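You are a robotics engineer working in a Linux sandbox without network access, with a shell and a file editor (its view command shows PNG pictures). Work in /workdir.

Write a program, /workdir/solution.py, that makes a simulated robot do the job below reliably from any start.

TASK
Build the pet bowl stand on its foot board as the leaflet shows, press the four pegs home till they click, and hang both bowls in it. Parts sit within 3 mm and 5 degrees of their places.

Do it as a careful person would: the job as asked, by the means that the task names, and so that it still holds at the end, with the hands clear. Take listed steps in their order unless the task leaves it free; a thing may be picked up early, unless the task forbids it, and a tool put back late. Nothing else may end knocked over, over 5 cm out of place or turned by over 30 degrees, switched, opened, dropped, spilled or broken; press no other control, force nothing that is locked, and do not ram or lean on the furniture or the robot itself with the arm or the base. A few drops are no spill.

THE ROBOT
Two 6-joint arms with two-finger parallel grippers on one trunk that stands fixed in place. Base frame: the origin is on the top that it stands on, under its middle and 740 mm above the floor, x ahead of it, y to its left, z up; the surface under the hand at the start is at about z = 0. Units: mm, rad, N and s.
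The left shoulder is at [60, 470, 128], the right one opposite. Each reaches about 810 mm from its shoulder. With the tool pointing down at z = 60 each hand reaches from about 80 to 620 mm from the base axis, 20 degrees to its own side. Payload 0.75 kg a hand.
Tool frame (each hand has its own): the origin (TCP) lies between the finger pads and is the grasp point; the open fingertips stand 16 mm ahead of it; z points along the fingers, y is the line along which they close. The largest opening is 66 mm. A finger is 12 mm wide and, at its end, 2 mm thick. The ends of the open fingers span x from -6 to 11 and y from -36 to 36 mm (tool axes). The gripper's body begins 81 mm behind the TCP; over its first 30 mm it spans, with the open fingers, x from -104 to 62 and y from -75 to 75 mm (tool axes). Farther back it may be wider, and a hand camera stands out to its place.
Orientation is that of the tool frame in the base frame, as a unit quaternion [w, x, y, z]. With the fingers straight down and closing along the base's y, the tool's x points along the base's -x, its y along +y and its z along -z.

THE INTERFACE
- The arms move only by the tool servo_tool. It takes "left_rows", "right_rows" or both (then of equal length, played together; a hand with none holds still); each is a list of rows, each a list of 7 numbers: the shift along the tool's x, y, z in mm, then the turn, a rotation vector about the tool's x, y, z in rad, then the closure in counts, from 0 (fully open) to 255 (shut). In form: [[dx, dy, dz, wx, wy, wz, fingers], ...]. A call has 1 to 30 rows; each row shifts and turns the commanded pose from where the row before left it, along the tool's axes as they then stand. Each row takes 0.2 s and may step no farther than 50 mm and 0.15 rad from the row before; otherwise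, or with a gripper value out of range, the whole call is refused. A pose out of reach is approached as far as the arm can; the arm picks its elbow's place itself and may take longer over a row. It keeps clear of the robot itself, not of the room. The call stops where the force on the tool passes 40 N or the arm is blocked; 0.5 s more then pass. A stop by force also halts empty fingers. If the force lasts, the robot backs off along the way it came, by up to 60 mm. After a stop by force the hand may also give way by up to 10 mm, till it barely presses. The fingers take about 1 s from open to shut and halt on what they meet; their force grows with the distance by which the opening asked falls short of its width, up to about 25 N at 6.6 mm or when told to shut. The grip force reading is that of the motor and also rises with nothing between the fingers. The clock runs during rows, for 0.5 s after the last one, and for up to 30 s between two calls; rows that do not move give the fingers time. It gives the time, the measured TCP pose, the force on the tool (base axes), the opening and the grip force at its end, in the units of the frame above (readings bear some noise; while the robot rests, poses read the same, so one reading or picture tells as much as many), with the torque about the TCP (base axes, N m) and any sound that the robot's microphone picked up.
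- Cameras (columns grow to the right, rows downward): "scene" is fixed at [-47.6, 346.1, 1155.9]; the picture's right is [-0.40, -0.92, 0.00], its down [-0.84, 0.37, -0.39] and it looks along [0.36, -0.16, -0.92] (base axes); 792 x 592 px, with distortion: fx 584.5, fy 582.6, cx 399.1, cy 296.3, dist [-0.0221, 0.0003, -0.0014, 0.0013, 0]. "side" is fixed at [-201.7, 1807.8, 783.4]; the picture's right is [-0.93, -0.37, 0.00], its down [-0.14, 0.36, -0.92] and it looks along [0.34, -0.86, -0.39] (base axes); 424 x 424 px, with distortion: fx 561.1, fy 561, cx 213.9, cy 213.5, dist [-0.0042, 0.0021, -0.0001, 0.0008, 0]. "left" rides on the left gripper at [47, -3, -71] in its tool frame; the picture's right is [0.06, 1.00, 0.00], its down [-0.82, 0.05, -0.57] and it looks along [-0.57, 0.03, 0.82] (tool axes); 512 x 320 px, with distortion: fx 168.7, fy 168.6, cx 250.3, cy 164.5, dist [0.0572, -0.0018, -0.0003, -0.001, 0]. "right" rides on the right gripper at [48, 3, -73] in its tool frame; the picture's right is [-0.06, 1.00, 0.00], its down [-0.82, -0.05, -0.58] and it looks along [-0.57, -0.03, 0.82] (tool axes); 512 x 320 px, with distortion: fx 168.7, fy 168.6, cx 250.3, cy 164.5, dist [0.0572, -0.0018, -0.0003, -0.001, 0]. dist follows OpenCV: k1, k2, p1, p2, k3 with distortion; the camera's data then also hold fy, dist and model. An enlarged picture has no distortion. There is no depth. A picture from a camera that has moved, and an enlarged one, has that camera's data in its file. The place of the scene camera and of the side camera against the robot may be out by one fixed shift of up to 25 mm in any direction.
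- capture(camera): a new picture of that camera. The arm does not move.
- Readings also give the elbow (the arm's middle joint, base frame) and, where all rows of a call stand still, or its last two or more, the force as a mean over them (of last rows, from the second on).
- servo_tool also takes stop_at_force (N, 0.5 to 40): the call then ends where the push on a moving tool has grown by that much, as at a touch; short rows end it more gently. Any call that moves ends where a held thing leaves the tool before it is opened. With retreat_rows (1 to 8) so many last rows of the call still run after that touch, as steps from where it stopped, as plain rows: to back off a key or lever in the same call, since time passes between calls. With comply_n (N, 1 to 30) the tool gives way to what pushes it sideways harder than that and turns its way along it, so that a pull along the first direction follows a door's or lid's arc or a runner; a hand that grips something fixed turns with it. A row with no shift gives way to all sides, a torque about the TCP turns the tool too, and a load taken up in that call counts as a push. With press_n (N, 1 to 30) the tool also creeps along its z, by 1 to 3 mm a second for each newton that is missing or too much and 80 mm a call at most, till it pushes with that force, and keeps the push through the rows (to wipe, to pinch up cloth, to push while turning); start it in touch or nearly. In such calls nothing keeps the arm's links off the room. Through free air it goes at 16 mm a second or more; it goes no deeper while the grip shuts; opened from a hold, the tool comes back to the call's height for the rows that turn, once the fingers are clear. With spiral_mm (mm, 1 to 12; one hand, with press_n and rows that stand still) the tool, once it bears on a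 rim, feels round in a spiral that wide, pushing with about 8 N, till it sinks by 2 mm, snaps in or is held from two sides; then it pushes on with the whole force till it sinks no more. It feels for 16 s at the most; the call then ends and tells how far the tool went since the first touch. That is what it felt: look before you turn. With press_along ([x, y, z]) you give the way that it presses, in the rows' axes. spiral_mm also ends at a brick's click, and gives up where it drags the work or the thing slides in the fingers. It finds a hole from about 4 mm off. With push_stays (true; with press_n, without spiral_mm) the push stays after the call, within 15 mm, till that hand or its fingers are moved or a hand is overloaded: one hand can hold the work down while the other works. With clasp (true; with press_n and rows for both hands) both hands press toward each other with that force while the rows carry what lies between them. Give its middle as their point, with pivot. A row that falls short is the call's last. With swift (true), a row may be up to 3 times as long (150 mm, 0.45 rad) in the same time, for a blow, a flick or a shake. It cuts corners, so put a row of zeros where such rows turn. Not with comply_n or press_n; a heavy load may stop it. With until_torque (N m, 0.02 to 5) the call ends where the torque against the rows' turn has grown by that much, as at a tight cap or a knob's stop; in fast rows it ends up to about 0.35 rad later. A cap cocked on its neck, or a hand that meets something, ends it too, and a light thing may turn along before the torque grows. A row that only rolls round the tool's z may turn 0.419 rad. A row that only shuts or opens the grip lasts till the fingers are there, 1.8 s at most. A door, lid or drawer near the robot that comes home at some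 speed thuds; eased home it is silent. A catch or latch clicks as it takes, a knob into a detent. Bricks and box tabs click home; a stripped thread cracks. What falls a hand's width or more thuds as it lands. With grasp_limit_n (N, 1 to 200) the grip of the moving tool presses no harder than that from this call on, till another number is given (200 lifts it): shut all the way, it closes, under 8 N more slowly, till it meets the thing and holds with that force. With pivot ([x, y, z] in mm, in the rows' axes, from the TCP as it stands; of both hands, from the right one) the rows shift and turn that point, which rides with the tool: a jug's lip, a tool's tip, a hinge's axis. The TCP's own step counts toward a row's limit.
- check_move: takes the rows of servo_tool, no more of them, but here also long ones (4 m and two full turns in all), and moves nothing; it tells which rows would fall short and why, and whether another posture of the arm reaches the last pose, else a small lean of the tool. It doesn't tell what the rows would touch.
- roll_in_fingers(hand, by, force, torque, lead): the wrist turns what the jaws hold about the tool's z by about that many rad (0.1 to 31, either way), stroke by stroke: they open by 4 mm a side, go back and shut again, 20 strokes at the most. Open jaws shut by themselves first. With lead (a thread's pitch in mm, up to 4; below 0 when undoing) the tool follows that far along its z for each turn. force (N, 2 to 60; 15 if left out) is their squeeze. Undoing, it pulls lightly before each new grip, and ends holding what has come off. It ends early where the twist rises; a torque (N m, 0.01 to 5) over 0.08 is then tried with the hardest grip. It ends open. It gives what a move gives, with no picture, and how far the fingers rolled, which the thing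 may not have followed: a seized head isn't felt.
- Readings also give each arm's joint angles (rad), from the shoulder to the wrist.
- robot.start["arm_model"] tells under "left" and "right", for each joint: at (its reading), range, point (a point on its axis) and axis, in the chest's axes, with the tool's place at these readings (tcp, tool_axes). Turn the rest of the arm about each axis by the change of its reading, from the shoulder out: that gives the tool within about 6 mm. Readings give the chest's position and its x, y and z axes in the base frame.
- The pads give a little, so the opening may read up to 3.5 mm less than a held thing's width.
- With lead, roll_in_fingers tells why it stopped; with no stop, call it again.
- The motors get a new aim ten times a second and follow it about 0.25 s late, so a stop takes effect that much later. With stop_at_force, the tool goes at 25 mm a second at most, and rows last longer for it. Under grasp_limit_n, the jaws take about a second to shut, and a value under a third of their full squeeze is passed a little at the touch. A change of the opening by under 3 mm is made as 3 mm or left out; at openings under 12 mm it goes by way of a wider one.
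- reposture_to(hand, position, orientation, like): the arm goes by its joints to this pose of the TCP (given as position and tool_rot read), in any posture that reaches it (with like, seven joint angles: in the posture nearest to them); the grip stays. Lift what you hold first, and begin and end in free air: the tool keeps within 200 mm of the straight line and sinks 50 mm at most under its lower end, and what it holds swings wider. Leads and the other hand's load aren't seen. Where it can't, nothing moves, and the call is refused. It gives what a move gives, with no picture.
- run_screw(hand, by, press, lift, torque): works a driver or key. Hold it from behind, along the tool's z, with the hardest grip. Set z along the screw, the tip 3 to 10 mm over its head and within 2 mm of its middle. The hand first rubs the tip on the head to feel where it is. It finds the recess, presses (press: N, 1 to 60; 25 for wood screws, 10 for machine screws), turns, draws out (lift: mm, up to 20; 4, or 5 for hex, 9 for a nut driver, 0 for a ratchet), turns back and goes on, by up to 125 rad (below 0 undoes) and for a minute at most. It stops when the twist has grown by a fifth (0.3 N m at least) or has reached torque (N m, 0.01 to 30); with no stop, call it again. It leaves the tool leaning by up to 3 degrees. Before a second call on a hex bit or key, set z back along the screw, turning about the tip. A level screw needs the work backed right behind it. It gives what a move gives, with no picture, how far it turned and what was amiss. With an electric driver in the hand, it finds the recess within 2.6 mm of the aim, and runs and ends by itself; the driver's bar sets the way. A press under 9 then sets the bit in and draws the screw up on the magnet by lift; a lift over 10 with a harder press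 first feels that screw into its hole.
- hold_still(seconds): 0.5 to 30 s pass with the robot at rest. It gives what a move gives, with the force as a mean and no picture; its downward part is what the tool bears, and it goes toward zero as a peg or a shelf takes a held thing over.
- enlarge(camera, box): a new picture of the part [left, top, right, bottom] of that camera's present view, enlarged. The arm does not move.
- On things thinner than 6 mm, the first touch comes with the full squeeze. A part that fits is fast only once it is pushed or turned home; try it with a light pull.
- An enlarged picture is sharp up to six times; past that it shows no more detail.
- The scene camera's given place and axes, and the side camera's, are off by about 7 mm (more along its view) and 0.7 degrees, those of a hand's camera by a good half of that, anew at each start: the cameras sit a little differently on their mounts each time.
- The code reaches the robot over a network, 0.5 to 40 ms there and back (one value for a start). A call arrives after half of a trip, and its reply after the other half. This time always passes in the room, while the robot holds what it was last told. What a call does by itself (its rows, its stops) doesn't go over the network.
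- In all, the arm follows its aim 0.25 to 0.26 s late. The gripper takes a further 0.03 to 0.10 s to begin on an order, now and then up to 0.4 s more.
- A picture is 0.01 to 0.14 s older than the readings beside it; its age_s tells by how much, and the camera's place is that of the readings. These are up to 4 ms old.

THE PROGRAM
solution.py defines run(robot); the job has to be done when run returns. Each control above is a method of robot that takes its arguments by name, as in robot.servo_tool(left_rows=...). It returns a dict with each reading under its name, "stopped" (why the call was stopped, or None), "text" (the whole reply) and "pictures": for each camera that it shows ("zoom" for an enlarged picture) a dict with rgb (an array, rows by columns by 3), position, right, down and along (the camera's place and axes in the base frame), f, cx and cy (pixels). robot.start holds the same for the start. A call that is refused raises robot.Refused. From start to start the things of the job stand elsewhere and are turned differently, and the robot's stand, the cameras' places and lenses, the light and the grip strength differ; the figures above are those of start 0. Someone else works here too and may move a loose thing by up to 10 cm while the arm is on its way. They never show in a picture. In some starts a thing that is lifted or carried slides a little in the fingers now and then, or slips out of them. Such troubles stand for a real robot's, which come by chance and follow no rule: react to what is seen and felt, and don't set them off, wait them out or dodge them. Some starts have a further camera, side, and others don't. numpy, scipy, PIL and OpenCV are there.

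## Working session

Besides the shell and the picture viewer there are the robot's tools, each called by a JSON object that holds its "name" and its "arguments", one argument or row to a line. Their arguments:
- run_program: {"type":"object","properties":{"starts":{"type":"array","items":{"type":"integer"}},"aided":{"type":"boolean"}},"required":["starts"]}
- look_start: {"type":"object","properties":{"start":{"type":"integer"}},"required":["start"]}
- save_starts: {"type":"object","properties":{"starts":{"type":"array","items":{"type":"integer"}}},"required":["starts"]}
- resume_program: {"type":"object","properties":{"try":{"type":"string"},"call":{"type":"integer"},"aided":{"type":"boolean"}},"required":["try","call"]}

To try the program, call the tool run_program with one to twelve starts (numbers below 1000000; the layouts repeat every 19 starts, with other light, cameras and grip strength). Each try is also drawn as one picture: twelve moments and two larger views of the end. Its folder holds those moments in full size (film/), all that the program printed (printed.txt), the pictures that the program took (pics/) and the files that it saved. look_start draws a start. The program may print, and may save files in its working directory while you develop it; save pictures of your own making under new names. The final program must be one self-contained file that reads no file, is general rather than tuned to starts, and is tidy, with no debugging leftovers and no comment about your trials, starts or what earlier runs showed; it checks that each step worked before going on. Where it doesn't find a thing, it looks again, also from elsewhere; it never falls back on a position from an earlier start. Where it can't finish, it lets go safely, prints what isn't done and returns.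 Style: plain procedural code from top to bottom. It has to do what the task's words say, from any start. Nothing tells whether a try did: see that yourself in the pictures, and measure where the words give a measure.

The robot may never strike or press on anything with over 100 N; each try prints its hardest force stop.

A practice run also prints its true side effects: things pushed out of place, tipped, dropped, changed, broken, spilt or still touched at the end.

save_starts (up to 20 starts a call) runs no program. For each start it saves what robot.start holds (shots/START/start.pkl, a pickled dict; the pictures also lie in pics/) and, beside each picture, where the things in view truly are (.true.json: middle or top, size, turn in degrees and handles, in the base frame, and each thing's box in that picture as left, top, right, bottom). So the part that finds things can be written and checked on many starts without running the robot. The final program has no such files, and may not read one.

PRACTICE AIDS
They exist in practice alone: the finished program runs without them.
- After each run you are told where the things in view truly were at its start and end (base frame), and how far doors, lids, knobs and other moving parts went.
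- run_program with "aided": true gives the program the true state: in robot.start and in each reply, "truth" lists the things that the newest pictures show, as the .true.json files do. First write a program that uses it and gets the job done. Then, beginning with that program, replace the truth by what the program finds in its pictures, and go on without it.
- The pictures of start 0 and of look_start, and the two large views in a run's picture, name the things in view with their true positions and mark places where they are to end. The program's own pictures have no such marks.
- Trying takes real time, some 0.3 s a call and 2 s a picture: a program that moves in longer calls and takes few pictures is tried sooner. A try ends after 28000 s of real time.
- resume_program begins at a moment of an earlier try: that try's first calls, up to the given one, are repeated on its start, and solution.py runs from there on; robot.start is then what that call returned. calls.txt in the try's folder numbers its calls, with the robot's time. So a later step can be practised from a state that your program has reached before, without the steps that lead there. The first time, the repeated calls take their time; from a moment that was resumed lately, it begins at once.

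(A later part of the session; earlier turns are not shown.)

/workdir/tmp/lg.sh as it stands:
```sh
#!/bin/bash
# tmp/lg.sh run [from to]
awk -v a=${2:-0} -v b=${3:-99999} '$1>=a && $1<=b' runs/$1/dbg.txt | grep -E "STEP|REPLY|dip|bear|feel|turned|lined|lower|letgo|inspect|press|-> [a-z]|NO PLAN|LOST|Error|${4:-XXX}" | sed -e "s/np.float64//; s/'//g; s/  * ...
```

{"name": "run_program", "arguments": {
  "starts": [0,9,2,7]
}}

```text
start 0: the program ran to its end; ended at 551 s after 540 calls; force stops 0; side effects: none; picture: runs/023_start0/film.png
truly, at the start (base frame, mm): foot board middle [242.0, 259.0, 12.0], turned 8.0 degrees; stand leg middle [148.0, -167.0, 15.0], turned -148.0 degrees; stand leg middle [264.0, -237.0, 15.0], turned 175.0 degrees; stand leg middle [366.0, -225.0, 15.0], turned 175.0 degrees; stand leg middle [451.0, -144.0, 15.0], turned -173.0 degrees; long rail middle [468.0, 215.0, 14.0], turned -88.0 degrees; end rail middle [192.0, 694.0, 14.0], turned -135.0 degrees; long rail middle [505.0, 205.0, 14.0], turned -90.0 degrees; end rail middle [616.0, 666.0, 14.0], turned -11.0 degrees; narrow cross rail middle [574.0, -297.0, 10.0], turned -122.0 degrees; two-hole stand top middle [334.0, 531.0, 7.0], turned 4.0 degrees; steel pet bowl middle [285.0, -64.0, 20.0], turned 17.0 degrees; steel pet bowl middle [557.0, -112.0, 20.0], turned -99.0 degrees; dark peg middle [626.0, 483.0, 7.0], turned 62.0 degrees; dark peg middle [351.0, 69.0, 7.0], turned 24.0 degrees; dark peg middle [489.0, 5.0, 7.0], turned -50.0 degrees
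truly, at the end (base frame, mm): foot board middle [242.0, 259.0, 12.0], turned 8.0 degrees; stand leg middle [90.0, 306.0, 61.0], turned -82.0 degrees; stand leg middle [107.0, 175.0, 61.0], turned 7.0 degrees; stand leg middle [377.0, 344.0, 61.0], turned -172.0 degrees; stand leg middle [394.0, 213.0, 61.0], turned 98.0 degrees; long rail middle [234.0, 325.0, 100.0], turned -172.0 degrees; end rail middle [192.0, 694.0, 14.0], turned -135.0 degrees; long rail middle [251.0, 194.0, 100.0], turned 8.0 degrees; end rail middle [98.0, 240.0, 100.0], turned -83.0 degrees; narrow cross rail middle [574.0, -297.0, 10.0], turned -122.0 degrees; two-hole stand top middle [334.0, 531.0, 7.0], turned 4.0 degrees; steel pet bowl middle [285.0, -64.0, 20.0], turned 17.0 degrees; steel pet bowl middle [557.0, -112.0, 20.0], turned -99.0 degrees; dark peg middle [626.0, 483.0, 7.0], turned 62.0 degrees; dark peg middle [351.0, 69.0, 7.0], turned 24.0 degrees; dark peg middle [489.0, 5.0, 7.0], turned -50.0 degrees
long rail place beside its seat
no plan end rail
cpu 49 wall 502

start 9: the program ran to its end; ended at 585 s after 548 calls; force stops 0; side effects: stand end0 is still touched; picture: runs/023_start9/film.png
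truly, at the start (base frame, mm): foot board middle [169.0, 216.0, 12.0], turned 15.0 degrees; stand leg middle [177.0, -307.0, 15.0], turned -151.0 degrees; stand leg middle [263.0, -301.0, 15.0], turned -170.0 degrees; stand leg middle [312.0, -254.0, 15.0], turned -170.0 degrees; stand leg middle [369.0, -286.0, 15.0], turned -178.0 degrees; long rail middle [407.0, 188.0, 14.0], turned -89.0 degrees; end rail middle [402.0, 565.0, 14.0], turned -175.0 degrees; long rail middle [448.0, 189.0, 14.0], turned -89.0 degrees; end rail middle [382.0, 646.0, 14.0], turned 146.0 degrees; narrow cross rail middle [515.0, -256.0, 10.0], turned 162.0 degrees; two-hole stand top middle [350.0, 448.0, 7.0], turned -1.0 degrees; steel pet bowl middle [171.0, -85.0, 20.0], turned -111.0 degrees; steel pet bowl middle [410.0, -116.0, 20.0], turned -89.0 degrees; dark peg middle [500.0, 253.0, 25.0], turned -93.0 degrees; dark peg middle [498.0, 209.0, 25.0], turned -93.0 degrees; dark peg middle [380.0, -7.0, 7.0], turned 144.0 degrees
truly, at the end (base frame, mm): foot board middle [169.0, 216.0, 12.0], turned 15.0 degrees; stand leg middle [12.0, 243.0, 61.0], turned -75.0 degrees; stand leg middle [293.0, 316.0, 61.0], turned -165.0 degrees; stand leg middle [326.0, 189.0, 61.0], turned 105.0 degrees; stand leg middle [45.0, 115.0, 61.0], turned 15.0 degrees; long rail middle [152.0, 280.0, 100.0], turned -165.0 degrees; end rail middle [22.0, 195.0, 162.0], turned 104.0 degrees; long rail middle [186.0, 152.0, 100.0], turned 15.0 degrees; end rail middle [382.0, 646.0, 14.0], turned 146.0 degrees; narrow cross rail middle [515.0, -256.0, 10.0], turned 162.0 degrees; two-hole stand top middle [350.0, 448.0, 7.0], turned -1.0 degrees; steel pet bowl middle [171.0, -85.0,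 20.0], turned -111.0 degrees; steel pet bowl middle [410.0, -116.0, 20.0], turned -89.0 degrees; dark peg middle [500.0, 253.0, 25.0], turned -93.0 degrees; dark peg middle [498.0, 209.0, 25.0], turned -93.0 degrees; dark peg middle [380.0, -7.0, 7.0], turned 144.0 degrees
leg pass turned otherwise
leg pass turned otherwise
long rail pick turned otherwise
long rail place slipped out
end rail place out of reach
cpu 51 wall 512

start 2: the program ran to its end; ended at 755 s after 797 calls; force stops 0; side effects: none; picture: runs/023_start2/film.png
truly, at the start (base frame, mm): foot board middle [287.0, 66.0, 12.0], turned -92.0 degrees; stand leg middle [242.0, -405.0, 15.0], turned -176.0 degrees; stand leg middle [303.0, -394.0, 15.0], turned -165.0 degrees; stand leg middle [374.0, -398.0, 15.0], turned -167.0 degrees; stand leg middle [479.0, -368.0, 15.0], turned -148.0 degrees; long rail middle [424.0, 18.0, 14.0], turned -84.0 degrees; end rail middle [285.0, 549.0, 14.0], turned -119.0 degrees; long rail middle [505.0, 55.0, 14.0], turned -90.0 degrees; end rail middle [123.0, 313.0, 14.0], turned -55.0 degrees; narrow cross rail middle [584.0, -296.0, 10.0], turned -52.0 degrees; two-hole stand top middle [379.0, 384.0, 7.0], turned 2.0 degrees; steel pet bowl middle [268.0, -216.0, 20.0], turned -98.0 degrees; steel pet bowl middle [437.0, -222.0, 20.0], turned -91.0 degrees; dark peg middle [421.0, 230.0, 7.0], turned 74.0 degrees; dark peg middle [490.0, 230.0, 7.0], turned 96.0 degrees; dark peg middle [540.0, 222.0, 7.0], turned -167.0 degrees
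truly, at the end (base frame, mm): foot board middle [287.0, 66.0, 12.0], turned -92.0 degrees; stand leg middle [349.0, -83.0, 61.0], turned 88.0 degrees; stand leg middle [358.0, 211.0, 61.0], turned 178.0 degrees; stand leg middle [217.0, -77.0, 61.0], turned -2.0 degrees; stand leg middle [226.0, 212.0, 78.0], turned -91.0 degrees; long rail middle [221.0, 68.0, 109.0], turned -91.0 degrees; end rail middle [291.0, 213.0, 123.0], turned 179.0 degrees; long rail middle [353.0, 68.0, 70.0], turned 88.0 degrees; end rail middle [123.0, 313.0, 14.0], turned -55.0 degrees; narrow cross rail middle [584.0, -296.0, 10.0], turned -52.0 degrees; two-hole stand top middle [379.0, 384.0, 7.0], turned 2.0 degrees; steel pet bowl middle [268.0, -216.0, 20.0], turned -98.0 degrees; steel pet bowl middle [437.0, -222.0, 20.0], turned -91.0 degrees; dark peg middle [421.0, 230.0, 7.0], turned 74.0 degrees; dark peg middle [490.0, 230.0, 7.0], turned 96.0 degrees; dark peg middle [540.0, 222.0, 7.0], turned -167.0 degrees
leg pass turned otherwise
leg pass turned otherwise
end rail place beside its seat
end rail place beside its seat
end rail place beside its seat
cpu 70 wall 785

start 7: the program ran to its end; ended at 533 s after 491 calls; force stops 0; side effects: stand long1 is still touched; picture: runs/023_start7/film.png
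truly, at the start (base frame, mm): foot board middle [158.0, 231.0, 12.0], turned 31.0 degrees; stand leg middle [134.0, -141.0, 15.0], turned 178.0 degrees; stand leg middle [218.0, -193.0, 15.0], turned -154.0 degrees; stand leg middle [303.0, -206.0, 15.0], turned 173.0 degrees; stand leg middle [389.0, -120.0, 15.0], turned 177.0 degrees; long rail middle [457.0, 207.0, 14.0], turned -98.0 degrees; end rail middle [268.0, 645.0, 14.0], turned 156.0 degrees; long rail middle [386.0, 154.0, 14.0], turned -88.0 degrees; end rail middle [421.0, 628.0, 14.0], turned -1.0 degrees; narrow cross rail middle [340.0, -330.0, 10.0], turned -27.0 degrees; two-hole stand top middle [360.0, 508.0, 7.0], turned -2.0 degrees; steel pet bowl middle [259.0, -30.0, 20.0], turned -99.0 degrees; steel pet bowl middle [499.0, -65.0, 20.0], turned -96.0 degrees; dark peg middle [392.0, 363.0, 7.0], turned 76.0 degrees; dark peg middle [535.0, 61.0, 7.0], turned -76.0 degrees; dark peg middle [561.0, 406.0, 7.0], turned 41.0 degrees
truly, at the end (base frame, mm): foot board middle [158.0, 231.0, 12.0], turned 31.0 degrees; stand leg middle [0.0, 212.0, 61.0], turned -59.0 degrees; stand leg middle [316.0, 249.0, 61.0], turned 121.0 degrees; stand leg middle [248.0, 362.0, 61.0], turned -149.0 degrees; stand leg middle [68.0, 99.0, 61.0], turned 31.0 degrees; long rail middle [124.0, 287.0, 100.0], turned -149.0 degrees; end rail middle [268.0, 645.0, 14.0], turned 156.0 degrees; long rail middle [352.0, 68.0, 284.0], turned -80.0 degrees; end rail middle [421.0, 628.0, 14.0], turned -1.0 degrees; narrow cross rail middle [340.0, -330.0, 10.0], turned -27.0 degrees; two-hole stand top middle [360.0, 508.0, 7.0], turned -2.0 degrees; steel pet bowl middle [259.0, -30.0, 20.0], turned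 -99.0 degrees; steel pet bowl middle [499.0, -65.0, 20.0], turned -96.0 degrees; dark peg middle [392.0, 363.0, 7.0], turned 76.0 degrees; dark peg middle [535.0, 61.0, 7.0], turned -76.0 degrees; dark peg middle [561.0, 406.0, 7.0], turned 41.0 degrees
long rail place beside its seat
long rail pick turned otherwise
cpu 45 wall 451
```

```bash
cd /workdir; tmp/lg.sh 023_start0 | cut -c1-135
```

```text
 62 81 STEP {do: pick, hand: right, name: leg 4, opening: 58, chain: [(right, 63), (left, 34)]} 1.1
 73 95 STEP {do: pass, hand: right, chain: [(right, 68), (left, 34)]} 1.0
 87 115 STEP {do: place, hand: left, seat: 2, opening: 57.2, chain: [(left, 68)]} 0.0
103 129 lined 0.0 tilt 2 [ 0.4 -0.1 20.9 0.3 -1.7 -0.5] [20.9] F [1.9, -5.3, 0.2]
104 131 dip 8.6 None [-1.6 -0.6 12.7 0.5 1. -0.6] [12.7] F [0.3, -0.6, 2.9]
106 131 lower out [0] 0 [-0.8 -0.6 12.9 0.5 -0.4 -0.8] [12.9]
107 132 lower None [-0.2 0.1 4.4 -0.2 0.2 0.1] [4.4] F [0.7, 0.2, 3.2]
109 132 lower out [0] 0 [-0.2 -0. 4.3 -0.1 0. 0.1] [4.3]
110 134 lower None [-0.3 0.2 -0.2 0. 0. 0.2] [-0.2] F [0.9, 0.1, 9.7]
112 134 lower out [0] 0 [-0.1 0.2 -0.2 0.1 -0. 0.2] [-0.2]
112 134 letgo [-0.1 0.2 -0.2 0.1 -0. 0.2] [-0.2] F [0.9, 0.1, 9.7]
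118 138 inspect True [ 1.5 0.1 0.2 0.1 0.4 -0.1] [0.2] sd [0.3 0.2 0.3 0.3 0.3 0.6]
118 138 STEP {do: pick, hand: right, name: leg 3, opening: 58, chain: [(right, 63), (left, 34)]} 1.1
129 153 STEP {do: pass, hand: right, chain: [(right, 68), (left, 34)]} 1.1
144 174 STEP {do: place, hand: left, seat: 1, opening: 57.2, chain: [(left, 68)]} 0.0
159 189 lined 0.0 tilt 0 [-0.5 -1.7 20. 0.2 0.1 0.1] [20.] F [-1.7, 1.9, 0.9]
160 190 dip 7.7 None [-0.3 -1.5 13.2 1.3 0.2 0.3] [13.2] F [0.4, 2.1, 0.9]
162 190 lower out [0] 0 [-0.3 -1.3 13.5 1.4 0. 0.3] [13.5]
163 192 lower None [-0.3 -0.4 5.2 0.1 0.3 0.2] [5.2] F [2.5, -6.3, 0.8]
165 192 lower out [0] 0 [-0.2 -0.4 5.5 0.2 0.2 0.2] [5.5]
166 194 lower None [-0.4 -0.3 -0.2 0.3 0. 0. ] [-0.2] F [-0.7, 2.0, 7.0]
168 194 lower out [0] 0 [-0.3 -0.3 0.2 0.3 -0.1 -0.1] [0.2]
168 194 letgo [-0.3 -0.3 0.2 0.3 -0.1 -0.1] [0.2] F [-0.7, 2.0, 7.0]
174 198 inspect True [-0.5 -0.4 -0.3 0.1 -0.2 -0. ] [-0.3] sd [0.2 0.3 0.4 0.3 0.2 0.5]
174 198 STEP {do: pick, hand: right, name: leg 2, opening: 58, chain: [(right, 63), (left, 41)]} 1.1
185 212 STEP {do: pass, hand: right, chain: [(right, 68), (left, 41)]} 1.1
199 232 STEP {do: place, hand: left, seat: 3, opening: 57.2, chain: [(left, 68)]} 0.0
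212 246 lined 0.0 tilt 1 [-0.3 -0.8 20.4 0.6 0.1 0.1] [20.4] F [-6.4, 3.9, -0.5]
213 248 dip 8.1 None [-1.4 -1.7 17.3 0.9 0.1 -0. ] [17.3] F [-9.3, 6.5, 3.8]
214 249 dip 5.0 None [-1.5 -1.8 17.3 0.9 0.1 -0. ] [17.3] F [-3.6, 3.0, 6.8]
216 249 lower out [1] 0 [-1.5 -1.9 17.4 0.8 0.1 -0.1] [17.4]
217 249 REPLY servo_tool [the left tool went since the first touch: [1.3, -1.8, -10.4], stopped in row 2 (left hand): it sank and bears
218 258 feel 5 6 None 8.3 s [-3.1 -2.4 7.1 2. -0.6 0.2] [7.1] F [-1.4, 3.1, 0.6]
223 260 lower None [-0.3 -0.5 0.5 0.1 -0. 0.3] [0.5] F [6.5, -5.7, 1.9]
225 260 lower out [0] 0 [ 0. -0.4 0.8 0.1 -0.4 0.2] [0.8]
225 260 letgo [ 0. -0.4 0.8 0.1 -0.4 0.2] [0.8] F [6.5, -5.7, 1.9]
231 265 inspect True [-0.1 -0.1 0.3 -0.4 -0.2 -0. ] [0.3] sd [0.2 0.2 0.3 0.2 0.2 0.5]
231 265 STEP {do: pick, hand: right, name: leg 1, opening: 58, chain: [(right, 63), (left, 41)]} 1.1
242 280 STEP {do: pass, hand: right, chain: [(right, 68), (left, 41)]} 1.1
256 300 STEP {do: place, hand: left, seat: 4, opening: 57.2, chain: [(left, 68)]} 0.0
269 313 lined 0.0 tilt 0 [-1.4 1.4 20.2 -0.5 -0.4 -0.1] [20.2] F [-6.3, 3.2, -1.3]
270 315 dip 7.9 None [-1.5 1.5 15.9 -0.9 -1.1 -0.1] [15.9] F [-7.4, 4.3, 3.3]
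271 316 dip 3.6 None [-1.6 1.6 15.8 -0.9 -1.1 -0.1] [15.9] F [-7.5, 5.0, 3.1]
273 316 lower out [1] 0 [-1.4 1.5 18.3 -1. -1.1 -0.2] [18.3]
274 316 REPLY servo_tool [the left tool went since the first touch: [-3.0, -0.8, -13.5], stopped in row 2 (left hand): it sank and bear
275 323 feel 5 6 None 6.9 s [ 0.9 1.5 5. -1.6 -0.8 0.3] [5.] F [-2.2, 0.5, -2.3]
280 325 lower None [-0.2 0.3 0.7 0. -0. 0. ] [0.7] F [-0.2, -0.2, 13.1]
282 325 lower out [0] 0 [-0.1 0.3 1.3 -0. -0.1 0.1] [1.3]
283 327 lower None [-0.1 0.4 1.2 -0. -0.1 0.1] [1.2] F [-0.4, 1.2, 18.7]
285 327 lower out [0] 0 [-0.1 0.4 1.1 -0.1 -0.1 0.1] [1.1]
285 327 letgo [-0.1 0.4 1.1 -0.1 -0.1 0.1] [1.1] F [-0.4, 1.2, 18.7]
291 331 inspect True [ 0.2 0.6 0.8 -0.1 0.3 -0.2] [0.8] sd [0.2 0.2 0.3 0.2 0.2 0.5]
291 331 STEP {do: pick, hand: left, name: long rail 2, opening: 25, chain: [(left, 4)]} 0.8
302 348 STEP {do: place, hand: left, seat: 5, opening: 41.2, chain: [(left, 152)]} 0.0
310 363 lower None [-1.6 0.4 36.2 -0.1 1.9 -0.1] [40.6 31.8] F [0.2, -1.4, 2.6]
318 367 lined 133.0 tilt 2 [-0.9 0.7 35.9 -0.5 1.6 -0.2] [39.6 32.3] F [0.4, -0.7, -3.8]
319 368 dip 9.3 None [-0.5 0.6 29.6 0.5 2. -0.3] [34.2 25. ] F [-2.5, 3.6, -2.4]
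320 370 dip 2.0 None [-0.4 0.3 29.3 0.5 2. -0.3] [34. 24.7] F [-3.1, 3.0, -0.1]
322 370 lower out [1 0] 0 [-0.5 0.4 29.4 0.9 2. -0.2] [34.2 24.7]
323 371 lower None [ 1.6 0.8 26.8 -0.1 2.5 0. ] [32.6 21. ] F [3.2, -6.2, 1.3]
333 376 lined -133.0 tilt 2 [ 1.1 -0.7 27.6 -0.4 1.8 -0.3] [31.7 23.5] F [-2.3, 2.7, -3.6]
334 378 dip 8.7 None [ 1.6 -0.8 18.7 1. 2.4 -0.2] [24.3 13.1] F [-3.9, 6.0, -1.4]
336 378 lower out [0 0] 0 [ 1.6 -0.8 18.7 1.2 2.4 -0.2] [24.3 13.1]
337 380 lower None [-0.4 -0.1 11.1 0.1 -0.2 0. ] [10.8 11.5] F [4.2, -6.0, 0.4]
339 380 lower out [0 0] 0 [-0.4 0.1 11.2 0.3 -0.2 0. ] [10.7 11.6]
340 382 lower None [-0.5 0.5 3.2 0.1 0.1 -0. ] [3.4 3. ] F [0.0, 0.4, 7.5]
342 382 lower out [0 0] 0 [-0.4 0.6 3. 0.4 -0.1 -0. ] [2.9 3.2]
343 383 lower None [-0.6 0.5 1.7 0.2 0. -0.1] [1.8 1.7] F [0.2, 0.4, 4.0]
345 383 lower out [0 0] 0 [-0.4 0.5 1.9 0.5 0. -0. ] [1.9 1.8]
345 383 letgo [-0.4 0.5 1.9 0.5 0. -0. ] [1.9 1.8] F [0.2, 0.4, 4.0]
351 388 inspect True [-0.3 0.2 -0. 1.6 -0.1 -0.2] [-0.3 0.2] sd [0.3 0.3 0.3 0.7 0.2 0.1]
351 388 STEP {do: pick, hand: left, name: long rail 1, opening: 42, chain: [(left, 6)]} 0.8
363 408 STEP {do: place, hand: left, seat: 6, opening: 41.0, chain: [(left, 152)]} 0.3
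370 420 lower None [ 1.1 -0. 35.6 -0.1 -1.8 0.3] [31.5 39.8] F [2.3, -1.3, 3.4]
376 422 lined -133.0 tilt 22 [ 0.7 -0.1 35.1 0.2 -1.7 0.2] [31.1 39.1] F [-2.0, 1.5, -3.0]
377 423 dip 8.1 None [ 0.2 0.6 30. -0.4 -2.6 0.2] [24. 36.] F [-5.9, 3.5, -0.6]
379 423 lower out [1 1] 1 [-4.5 0.6 28.9 -0.6 -0.1 0.1] [28.7 29.2]
380 425 lower None [ 0.3 1.2 35.6 -0. -1.7 0.2] [31.5 39.6] F [0.0, 0.1, -5.6]
386 426 lined -133.0 tilt 24 [ 0.2 1.4 35.5 0. -1.8 -0.1] [31.4 39.6] F [1.6, 1.3, 0.0]
387 428 dip 8.4 None [ 0.3 1.7 28.9 -0.8 -3.1 -0.1] [21.8 36.1] F [-3.3, 1.5, 0.5]
389 428 lower out [0 1] 0 [ 0.3 1.7 28.8 -0.9 -3. -0.1] [21.9 35.8]
390 430 lower None [-2.4 0. 26.6 -0. -2. 0.1] [22. 31.2] F [6.7, -2.7, 1.0]
399 434 lined 133.0 tilt 23 [-2. -0.7 28.8 0.8 -0.4 0.1] [27.9 29.6] F [1.4, -0.8, 3.4]
400 436 dip 6.6 None [-0.8 -0. 17.6 -0.4 -3.2 0.2] [10.2 25.1] F [-3.1, 2.7, 14.8]
402 436 lower out [1 0] 1 [-0.6 -0.3 14.6 -0.4 6. 0.1] [28.5 0.8]
403 438 lower None [ 1.5 0.4 25.9 0.4 2.3 -0.1] [31.3 20.6] F [-5.9, 2.1, -3.3]
411 441 lined -133.0 tilt 29 [ 1.1 1.1 25.3 0.5 2.8 -0. ] [31.8 18.8] F [-3.6, 1.5, -3.3]
412 443 dip 8.8 None [ 1. 1.5 19.6 -0.3 1.6 -0.2] [23.4 15.8] F [-3.7, 2.1, -0.9]
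414 443 lower out [0 0] 1 [ 0.8 1.7 18.3 -0.2 0.9 -0.1] [20.4 16.1]
415 444 lower None [-1.4 0.1 9.2 0.2 0.4 0.2] [10.2 8.3] F [1.0, -0.5, 3.0]
416 444 lower out [0 0] 1 [-1.9 0.1 10.7 0.2 1.3 0.3] [13.7 7.7]
416 444 letgo [-1.9 0.1 10.7 0.2 1.3 0.3] [13.7 7.7] F [1.0, -0.5, 3.0]
422 449 inspect True [-4.6 0.4 0.6 2.9 -0. 0. ] [0.6 0.7] sd [0.3 0.2 0.2 1. 0.1 0.1]
422 449 make_sure left long rail 1 6 -> beside its seat cpu 0.7
422 449 place . -> beside its seat cpu 6.3
422 449 STEP {do: pick, hand: left, name: long rail 1, opening: 42, chain: [(left, 4)]} 0.5
433 464 STEP {do: place, hand: left, seat: 6, opening: 41.4, chain: [(left, 152)]} 0.5
440 473 lower None [ 0.3 0.2 36.5 -0. -1.8 -0. ] [32.3 40.6] F [-0.6, -1.1, 4.7]
448 476 lined -133.0 tilt 2 [ 0.9 0.6 35.2 -0.1 -1.3 0.1] [32.2 38.3] F [-1.5, 3.0, -3.2]
449 478 dip 9.2 None [ 0.4 1.2 29. -1.1 -2.5 0.2] [23.2 34.9] F [-3.0, 2.6, -1.9]
451 478 lower out [0 1] 0 [ 2.7 0.9 29.2 -1.4 -2.5 0.4] [23.5 35. ]
452 480 lower None [-1.7 -0.5 27. -0.2 -2.2 0.2] [21.8 32.3] F [3.7, -4.8, 2.2]
458 481 lined 133.0 tilt 4 [-1.6 0.2 29.8 0.9 -0.9 0.1] [27.7 31.8] F [3.9, -4.2, 1.7]
459 483 dip 8.8 None [-1.1 -0.4 17.4 -1. -3.2 -0.1] [10.1 24.8] F [-3.7, 2.5, 17.0]
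461 483 lower out [1 0] 1 [-1.6 -0.1 14.1 -1.1 6. -0. ] [28. 0.3]
462 485 lower None [ 0.7 0.3 26.9 -0.5 2.2 -0.2] [32. 21.8] F [-5.8, 2.6, -4.2]
469 487 lined -133.0 tilt 7 [ 1.1 -0.1 25. 0.1 2.9 -0. ] [31.7 18.3] F [5.0, -2.9, -0.9]
470 489 dip 8.7 None [ 1.7 -0.5 17.2 -1.2 1.6 -0.5] [20.8 13.6] F [-0.9, 0.5, 1.0]
472 489 lower out [0 0] 0 [ 1.9 -0.6 17.4 -1.3 1.7 -0.5] [21.3 13.5]
473 491 lower None [-0.2 -0.1 10.5 -0.3 0.2 -0.1] [11. 9.9] F [-0.1, 0.5, 10.8]
475 491 lower out [0 0] 0 [-0.3 -0.4 10.2 -0.4 0.3 -0. ] [10.9 9.6]
476 493 lower None [-0.3 -0.3 3.2 -0.3 0.1 0.1] [3.5 2.9] F [-0.7, 1.1, 7.9]
478 493 lower out [0 0] 0 [-0.3 -0.6 3.2 -0.4 -0.2 0.1] [2.7 3.8]
479 494 lower None [-0.3 -0.6 2.8 0.1 0.3 0.2] [3.4 2.2] F [6.1, -2.0, 4.9]
481 494 lower out [0 0] 0 [-0.3 -0.8 2.9 0. -0.2 0.1] [2.3 3.5]
481 494 letgo [-0.3 -0.8 2.9 0. -0.2 0.1] [2.3 3.5] F [6.1, -2.0, 4.9]
487 498 inspect True [ 2. -0.6 -0.3 -2.8 -0.3 0.1] [-1. 0.3] sd [0.3 0.2 0.3 0.8 0.2 0.1]
487 498 STEP {do: pick, hand: left, name: end rail 1, opening: 42, chain: [(left, 1)]} 0.4
501 518 STEP {do: place, hand: left, seat: 7, opening: 40.8, chain: [(left, 60)]} 0.2
509 533 lower None [-0.5 0. 36.7 -0.2 -4.5 -0.4] [32.4 41. ] F [-1.5, 0.1, 2.6]
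515 534 lined -54.0 tilt 14 [-0.3 -0.3 36.6 0.1 -5.2 -0.4] [31.8 41.6] F [-1.7, 1.4, -0.5]
516 536 dip 8.8 None [-0.3 -1.2 29.5 0.1 -6.9 -0.4] [23.1 36.2] F [-0.4, 1.4, 1.8]
518 536 lower out [0 1] 0 [-0.2 -1. 29.8 0.2 -7.4 -0.4] [22.9 36.9]
519 538 lower None [-1.7 -0.3 27. -0.1 -5.3 -0.5] [22.1 32.1] F [1.4, -5.8, 1.5]
525 539 lined 54.0 tilt 14 [-2.6 0.3 25.9 0.1 -5.4 -0.5] [20.9 31.1] F [0.6, 6.0, -2.7]
526 541 dip 8.1 None [-2.6 0.9 16. -0. -7.9 -0.7] [ 8.7 23.5] F [-0.4, 6.6, -3.9]
528 541 lower out [0 0] 0 [-2.4 0.8 15.8 0.1 -8.1 -0.6] [ 8.4 23.6]
529 544 lower None [ 0.4 -0.1 7.2 -0.3 0. -0.3] [7.2 7.2] F [0.1, -6.1, 2.7]
531 544 lower out [0 0] 0 [ 0.3 0.2 7.2 -0.2 0.1 -0.2] [7.2 7.1]
532 546 lower None [-0.4 -0.2 0.8 0.1 0.1 0.2] [0.9 0.7] F [-0.5, -0.8, 3.8]
534 546 lower out [0 0] 0 [-0.3 -0.2 1. 0.3 0.3 0.4] [1.2 0.7]
534 546 letgo [-0.3 -0.2 1. 0.3 0.3 0.4] [1.2 0.7] F [-0.5, -0.8, 3.8]
540 550 inspect True [-0.2 -0.1 -0.1 1.8 -0. 0.2] [-0.2 -0.1] sd [0.4 0.2 0.3 0.7 0.3 0.2]
540 550 NO PLAN
```

```bash
cd /workdir && grep -E " part " runs/023_start0/dbg.txt | cut -c1-100; tmp/lg.sh 023_start9 | awk '$1>60' | grep -vE "lower (None|out \[0( 0)?\] 0)|do: (pick|pass)" | cut -c1-135
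```

```text
540   550   part board [245.4 263.1  11.8] [-0. -0.  1.] None 
540   550   part holder [562.7 210.2  10.2] [-0. -0.  1.] None 
540   550   part leg 1 [380.8 348.2  60.2] [ 0. -0.  1.] board 
540   550   part cross rail [ 581.  -292.8   10. ] [-0. -0.  1.] None 
540   550   part long rail 1 [235.2 328.5  99.8] [ 0. -0.  1.] board 
540   550   part end rail 1 [102.  242.7 100.1] [-0.  0.  1.] board 
540   550   part leg 2 [398.  217.   60.4] [ 0. -0.  1.] board 
540   550   part top [336.1 533.7   7.2] [-0.  0.  1.] None 
540   550   part leg 3 [110.7 177.6  60.8] [-0. -0.  1.] board 
540   550   part long rail 2 [254.5 197.3  99.9] [-0.  -0.1  1. ] board 
540   550   part leg 4 [ 92.9 308.1  60.7] [-0.  0.  1.] board 
540   550   part bowl 1 [290.6 -60.4  20.4] [-0.  0.  1.] None 
540   550   part bowl 2 [ 562.9 -107.3   20.5] [-0.  0.  1.] None 
540   550   part peg 1 [355.5  73.6   7.7] [-1.   0.   0.2] None 
540   550   part peg 2 [505.8 406.7   7.7] [-1.   0.   0.2] None 
540   550   part peg 3 [627.9 487.7   7.6] [-1.  -0.   0.2] None 
540   550   part peg 4 [493.8   9.7   7.5] [-1.   0.   0.2] None 
 65 84 close_in left leg 2 . 54 -> turned otherwise 
 65 84 pass_on . -> turned otherwise 
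 77 97 STEP {do: place, hand: left, seat: 2, opening: 56.9, chain: [(left, 68)]} 0.0
 95 114 lined 0.0 tilt 1 [ 1. 0.1 20.7 -0.3 -0.7 -0.4] [20.7] F [-1.1, -6.7, -1.0]
 96 116 dip 8.4 None [-0.3 -0.1 16.1 0. 0.4 -0.7] [16.1] F [0.8, 3.0, 11.9]
 97 117 dip 3.8 None [-0.3 -0.4 13.2 0.2 0.9 -0.6] [13.2] F [-0.7, -3.0, 5.3]
105 120 letgo [ 0.3 -0.1 0.1 -0. 0. 0.1] [0.1] F [-0.6, -0.7, 10.7]
111 125 inspect True [ 0.5 0. -0.2 -0.1 0.5 -0.4] [-0.2] sd [0.3 0.2 0.3 0.3 0.3 0.6]
139 164 STEP {do: place, hand: left, seat: 4, opening: 56.9, chain: [(left, 68)]} 0.0
152 176 lined 0.0 tilt 0 [-1.2 2.1 20.2 -0.5 -0.2 0.3] [20.2] F [-5.0, 3.0, -1.7]
153 178 dip 7.9 None [-1.8 1.5 16.2 -1.2 -0.9 0.5] [16.2] F [-7.5, 3.9, 5.9]
154 179 dip 3.9 None [-2.1 1.7 16.1 -1.3 -1. 0.5] [16.1] F [-8.7, 6.6, 9.7]
156 179 lower out [1] 0 [-1.7 1.6 16.3 -1.3 -1.2 0.5] [16.4]
157 179 REPLY servo_tool [the left tool went since the first touch: [-1.4, 0.4, -15.0], stopped in row 2 (left hand): it sank and bears
158 186 feel 5 6 None 7.3 s [-0.7 1. 1.5 -1.3 -1. 0.7] [1.5] F [-1.2, 0.2, -2.3]
165 188 letgo [-0.4 -0. 0.3 -0.1 -0.1 -0. ] [0.3] F [4.8, -4.2, 3.6]
171 193 inspect True [-0. -0. 0.1 -0.2 0.3 -0.5] [0.1] sd [0.3 0.3 0.3 0.3 0.3 0.6]
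186 214 close_in left leg 4 . 54 -> turned otherwise 
186 214 pass_on . -> turned otherwise 
199 229 STEP {do: place, hand: left, seat: 3, opening: 56.9, chain: [(left, 68)]} 0.0
212 242 lined 0.0 tilt 1 [-1.2 -0.2 21.4 0.3 -0. -0.4] [21.4] F [-5.4, 4.5, -0.6]
213 244 dip 9.1 None [-0.6 -0.4 13.5 0.9 -1.3 -0.4] [13.6] F [-2.8, 2.8, 0.3]
227 250 letgo [ 0.1 0.2 1.1 0. -0.7 -0. ] [1.1] F [1.6, 0.3, 13.1]
233 254 inspect True [ 0.4 -0.1 1.2 -0.3 -0.7 -0.1] [1.2] sd [0.3 0.2 0.4 0.3 0.3 0.6]
259 290 STEP {do: place, hand: left, seat: 1, opening: 57.3, chain: [(left, 68)]} 0.4
276 311 lined 0.0 tilt 21 [-0.4 -0.7 19.8 -0.4 0.3 0.1] [19.8] F [-0.3, 6.2, 0.4]
277 312 dip 7.5 None [-0.7 -1.7 17. 0.1 0.2 0.2] [17.] F [1.7, 8.5, 4.3]
278 314 dip 4.7 None [-0.7 -1.9 16.6 0.1 0.1 0.1] [16.6] F [0.7, 6.8, 7.4]
280 314 lower out [1] 0 [-0.6 -1.4 16.6 1.3 0.1 0. ] [16.6]
281 314 REPLY servo_tool [the left tool went since the first touch: [0.2, -0.9, -10.4], stopped in row 2 (left hand): it sank and bears
282 319 feel 5 6 None 5.2 s [-0.3 -2.7 6.3 1. 0. 0. ] [6.3] F [-0.3, 1.6, 1.6]
289 321 letgo [-0.1 -0.3 0.9 0.7 0.4 -0.2] [0.9] F [-0.4, -4.3, 4.0]
295 325 inspect True [-0.7 -0. -0.2 0.4 0.8 -0.3] [-0.2] sd [0.4 0.3 0.4 0.2 0.2 0.5]
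306 345 STEP {do: place, hand: left, seat: 5, opening: 40.9, chain: [(left, 152)]} 0.0
323 362 lined 133.0 tilt 2 [-0.9 -0.2 37. -0.7 2.1 -0. ] [41.9 32.1] F [-0.3, 0.8, -2.5]
324 363 dip 9.1 None [-0.6 -0.6 29.2 0.5 2.3 0.3] [34.5 24. ] F [-0.4, 1.9, 1.5]
326 363 lower out [1 0] 0 [-0.8 -0.5 29.2 0.7 1.8 0.3] [33.4 24.9]
333 366 lined -133.0 tilt 2 [ 1.7 0.5 26.6 -0.5 2.3 0. ] [32. 21.1] F [2.4, -8.3, 1.8]
334 368 dip 9.0 None [ 1.5 0.7 17.6 0.8 2.6 0.1] [23.6 11.7] F [-0.6, -0.8, 1.4]
342 371 letgo [-0.5 0.1 2.1 0. 0.2 -0. ] [2.5 1.6] F [1.1, 0.0, 4.0]
348 375 inspect True [ 0.1 0.2 0.1 0.9 -0.1 -0. ] [-0. 0.3] sd [0.3 0.2 0.3 0.7 0.2 0.1]
351 384 close_in left long rail 1 . 42 -> turned otherwise 
351 384 pick . -> turned otherwise 
360 392 STEP {do: place, hand: left, seat: 6, opening: 40.9, chain: [(left, 152)]} 0.3
361 392 REPLY servo_tool [stopped in row 5 (left hand): the held thing left the tool; the commanded pose is now the measured one]
361 394 travel left . -> stopped in row 5 (left hand): the held thing left the tool; the commanded pose is now the measured one 
361 394 place . -> slipped out 
391 434 STEP {do: place, hand: left, seat: 6, opening: 40.9, chain: [(left, 152)]} 0.5
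407 456 lined -133.0 tilt 1 [ 1. -0.4 35.2 1.3 -2. -0.1] [30.7 39.8] F [2.6, -4.8, 1.9]
408 458 dip 7.7 None [ 1.3 -0.5 26.4 -1.1 -1.9 -0.3] [21.9 30.8] F [-0.3, 1.3, -0.3]
410 458 lower out [0 1] 0 [ 1.3 -0.5 26. -1.1 -2.1 -0.3] [21.2 30.8]
418 462 lined 133.0 tilt 1 [-2. -0.2 26.3 1.1 -2.1 0.1] [21.4 31.2] F [1.4, -5.9, 1.4]
419 464 dip 8.2 None [-2. -0.8 17.2 -1.4 -2.1 -0.1] [12.3 22. ] F [-1.0, 3.1, 1.2]
427 467 letgo [-0.9 0.4 1.2 -0.3 0.2 0. ] [1.6 0.8] F [1.5, 0.7, 4.8]
433 472 inspect True [ 0. 0.7 1. -0. -0.2 0.1] [0.6 1.3] sd [0.3 0.3 0.3 0.9 0.2 0.1]
461 510 STEP {do: place, hand: left, seat: 7, opening: 40.9, chain: [(left, 60)]} 0.0
480 536 lined -54.0 tilt 4 [-0.5 -1.1 35.3 0.1 -4.1 -1. ] [31.5 39.2] F [-0.4, -3.7, 2.4]
481 538 dip 8.5 None [-0.1 -0.5 28.8 -0.4 -5.4 -0.5] [23.7 33.9] F [0.1, 1.3, 1.7]
483 538 lower out [0 1] 0 [-0.1 -0.4 28.2 -0.3 -5.2 -0.5] [23.4 33.2]
490 540 lined 54.0 tilt 5 [-2.2 -0.4 26.2 -0.3 -5.1 0.2] [21.4 31.2] F [-1.2, -4.3, 1.6]
491 542 dip 8.2 None [-1.6 -0.5 17.7 -0.9 -6.8 0.3] [11.4 24.1] F [1.2, -0.1, 4.8]
496 545 lower out [0 1] 1 [ -3.1 -0.2 13.6 0.1 -21.6 0.3] [-5.4 34.6]
504 552 lined 54.0 tilt 17 [-2.5 0.3 28.1 -0.1 -4.8 -0.6] [23.7 32.7] F [-1.9, -5.7, 0.8]
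505 553 dip 9.7 None [-2.6 0.6 16.6 -0.9 -6.6 -0.5] [10.5 22.9] F [0.0, 0.6, 7.1]
507 553 lower out [0 1] 1 [ -3.3 0.6 18.1 -1. -14.9 -0.4] [ 4.6 32.5]
514 558 lined 54.0 tilt 26 [-3. 1.1 26.5 0.1 -5.8 0.1] [21.1 32. ] F [-0.9, -5.7, 1.4]
515 559 dip 9.0 None [-3.1 1.5 16.2 -1.3 -7.3 -0.1] [ 9.5 23.2] F [2.8, 1.4, 4.9]
520 562 lower out [0 1] 1 [ -3.8 1. 10.4 1.1 -24.9 0.1] [-11.2 34.6]
531 572 lined 54.0 tilt 52 [-3.6 1.8 25.1 0.8 -5.3 -0.3] [20.1 30.1] F [4.9, 3.5, -1.9]
532 574 dip 7.1 None [-4.1 3.1 19.6 -0.2 -6.2 -0.2] [13.8 25.5] F [3.9, 4.0, 1.8]
533 575 dip 2.5 None [-4.4 3. 19.3 -0.7 -6.5 -0.3] [13.3 25.5] F [3.0, 4.2, 2.2]
535 575 lower out [0 1] 0 [-4.3 3.2 19.7 -0.6 -8. -0.4] [12.3 27.4]
542 578 lined 54.0 tilt 54 [-2.3 -1. 27.2 0.9 -4.7 0.2] [22.8 31.7] F [-4.2, -4.7, 0.1]
543 580 dip 8.7 None [-2.4 -1.8 18.9 -0.3 -6.1 0. ] [13.2 24.8] F [2.1, 1.9, 7.0]
544 581 dip 1.8 None [-2.8 -1.8 18.3 -0.4 -6.1 0. ] [12.6 24.1] F [0.7, 2.8, 7.2]
546 581 lower out [0 1] 1 [-2.9 -1.8 18.3 -0.4 -7.7 -0. ] [11.1 25.7]
547 583 insert_rail left end rail 2 7 -> out of reach cpu 6.6
548 585 place . -> out of reach cpu 7.8
```

```bash
cd /workdir && tmp/lg.sh 023_start2 290 | grep -vE "lower (None|out \[0( 0)?\] 0)|do: (pick|pass)" | cut -c1-135 | head -90
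```

```text
293 352 STEP {do: place, hand: left, seat: 1, opening: 57.2, chain: [(left, 68)]} 2.9
310 368 lined 0.0 tilt 35 [-0.3 -0.5 20. 0.6 0.2 0.2] [20.] F [2.6, -10.3, 0.8]
311 370 dip 7.7 None [ 0.5 -0.7 14.7 0.8 0. 0.7] [14.7] F [-0.3, 5.3, 1.2]
312 371 dip 2.4 None [ 0.5 -0.5 12.6 0.8 -0.1 0.7] [12.6] F [-2.8, 8.1, 0.8]
320 375 letgo [ 0.5 -0.1 0.5 0.1 0.1 0.2] [0.5] F [1.2, -8.7, 8.6]
326 379 inspect True [ 0. 0. 0.3 -0.2 -0.6 0.2] [0.3] sd [0.2 0.2 0.2 0.2 0.2 0.5]
337 394 STEP {do: place, hand: left, seat: 6, opening: 41.2, chain: [(left, 152)]} 0.3
352 406 lined 133.0 tilt 18 [-0.8 -0.6 36.6 -0.3 1.6 0.2] [40.3 32.9] F [-2.0, 2.7, 0.0]
353 408 dip 9.9 None [-0.5 -0.6 30.5 -0.7 2.3 0.1] [35.8 25.2] F [-3.5, 6.9, -3.6]
354 410 dip 2.2 None [-0.2 -0.4 30.6 -0.6 2.3 0. ] [35.9 25.4] F [-1.9, 2.8, -0.1]
356 410 lower out [1 0] 0 [-0.9 -0.5 30.6 -0.9 2.2 0.1] [35.8 25.4]
366 415 lined -133.0 tilt 18 [ 2.1 0.1 25.9 -0. 1.8 0.1] [30.1 21.7] F [-3.3, 7.3, -1.8]
367 417 dip 7.1 None [ 4.1 1.9 25.3 -0.2 1.6 0.1] [29. 21.6] F [-3.5, 9.7, 6.2]
368 418 dip 6.0 None [ 4.4 2.2 25.4 -0.1 1.5 0.1] [28.9 21.9] F [-3.5, 5.6, 10.2]
370 418 lower out [1 0] 0 [ 4.4 1.8 25.2 -0.2 1.6 -0.3] [29. 21.5]
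378 422 lined -133.0 tilt 19 [ 1.7 1.3 27.9 0.2 1.5 -0.2] [31.5 24.3] F [0.2, -1.4, -1.7]
379 424 dip 8.5 None [ 2.4 0.4 22.4 -0.1 2.2 -0.4] [27.5 17.4] F [-2.6, 5.3, 7.0]
380 425 dip 4.5 None [ 2.7 0.3 22.3 -0.1 2.1 -0.5] [27.3 17.4] F [-1.7, 3.5, 8.3]
382 425 lower out [1 0] 0 [ 2.3 0.3 22.6 -0.2 2.1 -0.6] [27.4 17.8]
392 431 lined -133.0 tilt 19 [ 1.7 -1.6 28. -0.1 1.4 -0.4] [31.2 24.9] F [-1.7, 3.6, -2.7]
393 432 dip 8.2 None [ 2.7 -0.2 23.1 0.2 1.9 -0.6] [27.6 18.6] F [-2.6, 7.3, 3.2]
394 434 dip 4.6 None [ 3.2 -0.3 23.1 0.2 1.9 -0.6] [27.6 18.6] F [-2.0, 6.0, 3.6]
396 434 lower out [1 0] 0 [ 3.1 -0.3 23.2 0.1 1.8 -0.5] [27.3 19.2]
405 439 lined -133.0 tilt 19 [ 1.9 2.4 28.1 -0. 1.8 -0.2] [32.4 23.8] F [0.7, -6.9, -2.7]
406 440 dip 9.4 None [ 2.5 2.5 23.3 -0.3 2.3 -0.3] [28.7 17.9] F [-3.8, 6.3, 7.3]
407 442 dip 5.7 None [ 2.8 2.7 23.3 -0.3 2.3 -0.3] [28.7 17.9] F [-4.8, 5.5, 8.2]
409 442 lower out [1 0] 0 [ 2.8 2.4 23.5 -0.2 1.9 -0.9] [27.9 19.2]
419 448 lined -133.0 tilt 20 [ 2. -3.1 27.6 0.3 1.2 -0.3] [30.5 24.7] F [1.8, -2.0, -1.5]
420 449 dip 7.5 None [ 4.2 -3.1 27.7 0.2 1. -0.2] [30.1 25.4] F [-2.7, 7.2, 8.8]
421 450 dip 7.1 None [ 4.5 -3. 27.7 0.2 1. -0.2] [30. 25.4] F [-0.6, 3.1, 11.9]
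423 450 lower out [1 1] 1 [ 4. -2.8 28. 0. -0.1 0.4] [27.9 28.2]
437 460 lined 133.0 tilt 19 [-0.4 -0.3 34.5 -0.2 1.1 0.1] [37.1 31.8] F [1.8, -3.7, -2.1]
438 462 dip 8.8 None [-0.1 0. 27.8 -0.5 1.8 0.1] [31.9 23.7] F [0.0, 1.1, 2.7]
440 462 lower out [1 1] 1 [-0.3 0.2 28.2 -0.6 0.3 0.2] [28.9 27.6]
450 468 lined 133.0 tilt 17 [-0.2 1.7 36.6 0.2 1.7 -0. ] [40.4 32.7] F [1.5, -3.6, 1.5]
451 470 dip 9.7 None [-0.2 1.8 28.9 -0.2 2.3 0.1] [34.3 23.5] F [0.7, 0.3, 4.0]
453 470 lower out [1 1] 1 [-0.3 1.8 29.5 -0.2 0.7 0. ] [31.2 27.7]
463 476 lined 133.0 tilt 16 [-0.7 -1.5 34.9 0.2 1.4 0. ] [38. 31.7] F [1.0, -2.4, 2.9]
464 477 dip 8.7 None [-1.2 -1.8 28. -0.1 2.3 -0.1] [33.4 22.6] F [-1.0, 3.7, -0.8]
466 477 lower out [1 0] 0 [-1.5 -1.8 28.1 -0.2 2.3 -0.1] [33.4 22.8]
479 486 lined -133.0 tilt 16 [ 2. 1.5 29.5 0.4 1. 0.1] [31.9 27.2] F [-1.5, 7.3, -2.3]
480 487 dip 8.9 None [ 5. 2.3 27.4 0.2 1.5 0.1] [30.8 23.9] F [-2.9, 8.6, 5.7]
481 489 dip 7.8 None [ 5.8 2.5 27.2 0.3 1.4 0.1] [30.5 24. ] F [-2.9, 7.6, 11.5]
483 489 lower out [1 1] 1 [ 5.3 2.5 28.1 0.3 -0.2 -0.1] [27.7 28.5]
491 493 lined 133.0 tilt 13 [-0.3 -1.2 35.9 -0.1 2. -0.2] [40.6 31.2] F [1.0, -4.2, -2.4]
492 495 dip 8.2 None [-0.4 -1.1 28.8 -0.5 2.8 -0.1] [35.3 22.3] F [0.6, -1.6, 2.8]
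494 495 lower out [1 0] 0 [-0.7 -1.1 28.9 -0.5 2.7 -0.1] [35.1 22.7]
501 498 lined -133.0 tilt 14 [ 2.1 -1.5 28.6 0.3 1.4 -0.2] [31.9 25.3] F [2.9, -9.0, 0.6]
502 499 dip 8.9 None [ 2.1 -1.4 20.1 -0.1 2.3 -0.1] [25.6 14.7] F [-0.6, 1.8, 7.8]
503 501 dip 2.6 None [ 2.5 -1.4 20.1 -0.1 2.2 -0.1] [25.2 15. ] F [-0.8, 1.1, 10.5]
505 501 lower out [0 0] 1 [ 2.5 -1.2 20.5 -0.1 -0.1 -0.2] [20.3 20.8]
508 502 lower out [0 0] 1 [ 3.7 -0.6 20.3 0.1 -0.1 -0.2] [19.9 20.6]
508 502 letgo [ 3.7 -0.6 20.3 0.1 -0.1 -0.2] [19.9 20.6] F [-1.0, -1.0, 16.0]
514 507 inspect True [-1.1 -0.8 -0.8 -3.2 -0.1 0.1] [-1. -0.6] sd [0.3 0.2 0.3 0.8 0.2 0.1]
554 570 STEP {do: place, hand: right, seat: 5, opening: 41.2, chain: [(right, 152)]} 0.3
576 590 lined 133.0 tilt 18 [ 0. 0.8 36.4 -0.2 1.6 -0.1] [40.1 32.8] F [1.3, 1.0, -0.6]
577 591 dip 9.8 None [-0.7 1.3 23.3 0.4 2.7 -0.2] [29.7 17. ] F [-3.4, -6.3, 0.3]
579 591 lower out [1 0] 1 [-0.6 -0.4 21.9 0. 3.5 -1.3] [30.1 13.7]
591 599 lined -133.0 tilt 18 [ 2.3 -0.4 26.7 -0.6 2.4 -0.3] [32.2 21.2] F [9.8, 12.1, 2.1]
592 601 dip 9.2 None [ 1.6 0.3 21.1 -0.1 2.9 -0.4] [27.9 14.5] F [1.1, 0.1, 8.7]
593 602 dip 4.9 None [ 2.1 0.2 21.1 -0.1 2.7 -0.4] [27.5 14.8] F [1.5, 0.5, 8.5]
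595 602 lower out [1 0] 0 [ 1.9 0.1 21.1 -0.4 2.7 -0.7] [27.5 14.7]
602 605 lined -133.0 tilt 19 [ 1.5 1.9 27.6 -0. 2. 0.1] [32.2 22.9] F [9.2, 11.7, 1.4]
603 607 dip 9.2 None [ 1.6 0.9 22.9 0.4 2.1 -0.2] [27.8 18. ] F [-0.7, 0.1, 6.9]
604 608 dip 4.8 None [ 2.2 0.8 22.3 0.4 2. -0.3] [26.9 17.6] F [0.4, 1.1, 10.6]
606 608 lower out [1 0] 1 [ 2. 0.2 21. 0.3 3.2 -0.7] [28.5 13.5]
612 610 lined -133.0 tilt 20 [ 1.3 -1.1 26.6 -0.2 2.1 0.1] [31.4 21.8] F [2.6, 4.7, -0.1]
613 612 dip 8.4 None [ 1.6 -2. 19.8 0.2 2.3 0.2] [25.2 14.4] F [-3.3, -3.8, 0.3]
614 613 dip 2.2 None [ 2.4 -2.7 17.6 0.2 2.3 0.2] [23. 12.2] F [-1.4, -0.9, 1.8]
634 624 letgo [-0.6 -2.6 6.2 -0.8 -0.8 -0.2] [4.3 8.2] F [-3.9, -9.1, 1.9]
640 629 inspect True [ 3.6 -0.7 -0. -3.8 -0. -0. ] [-0.1 0.1] sd [0.4 0.3 0.3 0.8 0.2 0.1]
651 646 STEP {do: place, hand: left, seat: 8, opening: 40.9, chain: [(left, 60)]} 0.0
664 657 lined -54.0 tilt 5 [-0.6 0.2 36.3 -0.6 -4.5 -0.4] [32. 40.6] F [4.1, -5.3, 0.3]
665 658 dip 9.0 None [-0.8 -0.7 24.6 -2.1 -5.9 -0.4] [19.1 30.3] F [-0.9, 3.5, 0.1]
667 658 lower out [0 1] 0 [-0.7 -0.6 24.4 -2. -6.2 -0.4] [18.6 30.4]
673 660 lined 54.0 tilt 6 [-2.1 1. 27.2 -0.5 -5.2 -0.4] [22.3 32.1] F [5.8, -6.8, 1.7]
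674 662 dip 9.1 None [-2.2 1. 13.9 -1.4 -6.7 -0.3] [ 7.7 20.3] F [0.2, 0.3, 2.5]
682 667 letgo [ 0.1 0.7 1.6 -0.1 0.4 -0.3] [1.9 1.2] F [2.5, -3.3, 2.5]
688 671 inspect True [ 1.5 -4.1 -1.6 2.5 0.2 -0.4] [-1.4 -1.8] sd [0.5 0.8 0.4 1.9 0.5 1. ]
688 671 make_sure left end rail 1 8 -> beside its seat cpu 0.6
688 671 place . -> beside its seat cpu 3.5
699 685 STEP {do: place, hand: left, seat: 8, opening: 40.9, chain: [(left, 60)]} 0.5
711 693 lined -54.0 tilt 5 [-0.1 0.5 36. -0.3 -4.7 0. ] [31.6 40.5] F [0.7, -1.0, 2.1]
712 695 dip 8.6 None [ 0.1 -0.3 27.9 -0.9 -5.8 0.1] [22.5 33.4] F [-0.7, 0.6, 1.4]
714 695 lower out [0 1] 0 [ 0.3 -0.4 28. -0.8 -6.1 0.1] [22.4 33.8]
720 697 lined 54.0 tilt 5 [-2.4 0.1 27.3 -0.2 -5.1 0.1] [22.5 32.2] F [5.9, -6.4, 1.5]
721 699 dip 9.2 None [-2.5 -0.2 15.3 -1.2 -6.3 0.1] [ 9.5 21.3] F [0.1, -1.1, 3.0]
729 703 letgo [-0.3 0.4 1.6 0.1 0.3 -0.2] [1.9 1.3] F [-2.4, 2.1, 1.9]
735 708 inspect True [ 2.4 1.8 1.1 10.1 0. -0.2] [1.4 1.3] sd [0.4 0.5 0.2 1.1 0.3 0.3]
735 708 make_sure left end rail 1 8 -> beside its seat cpu 0.6
```

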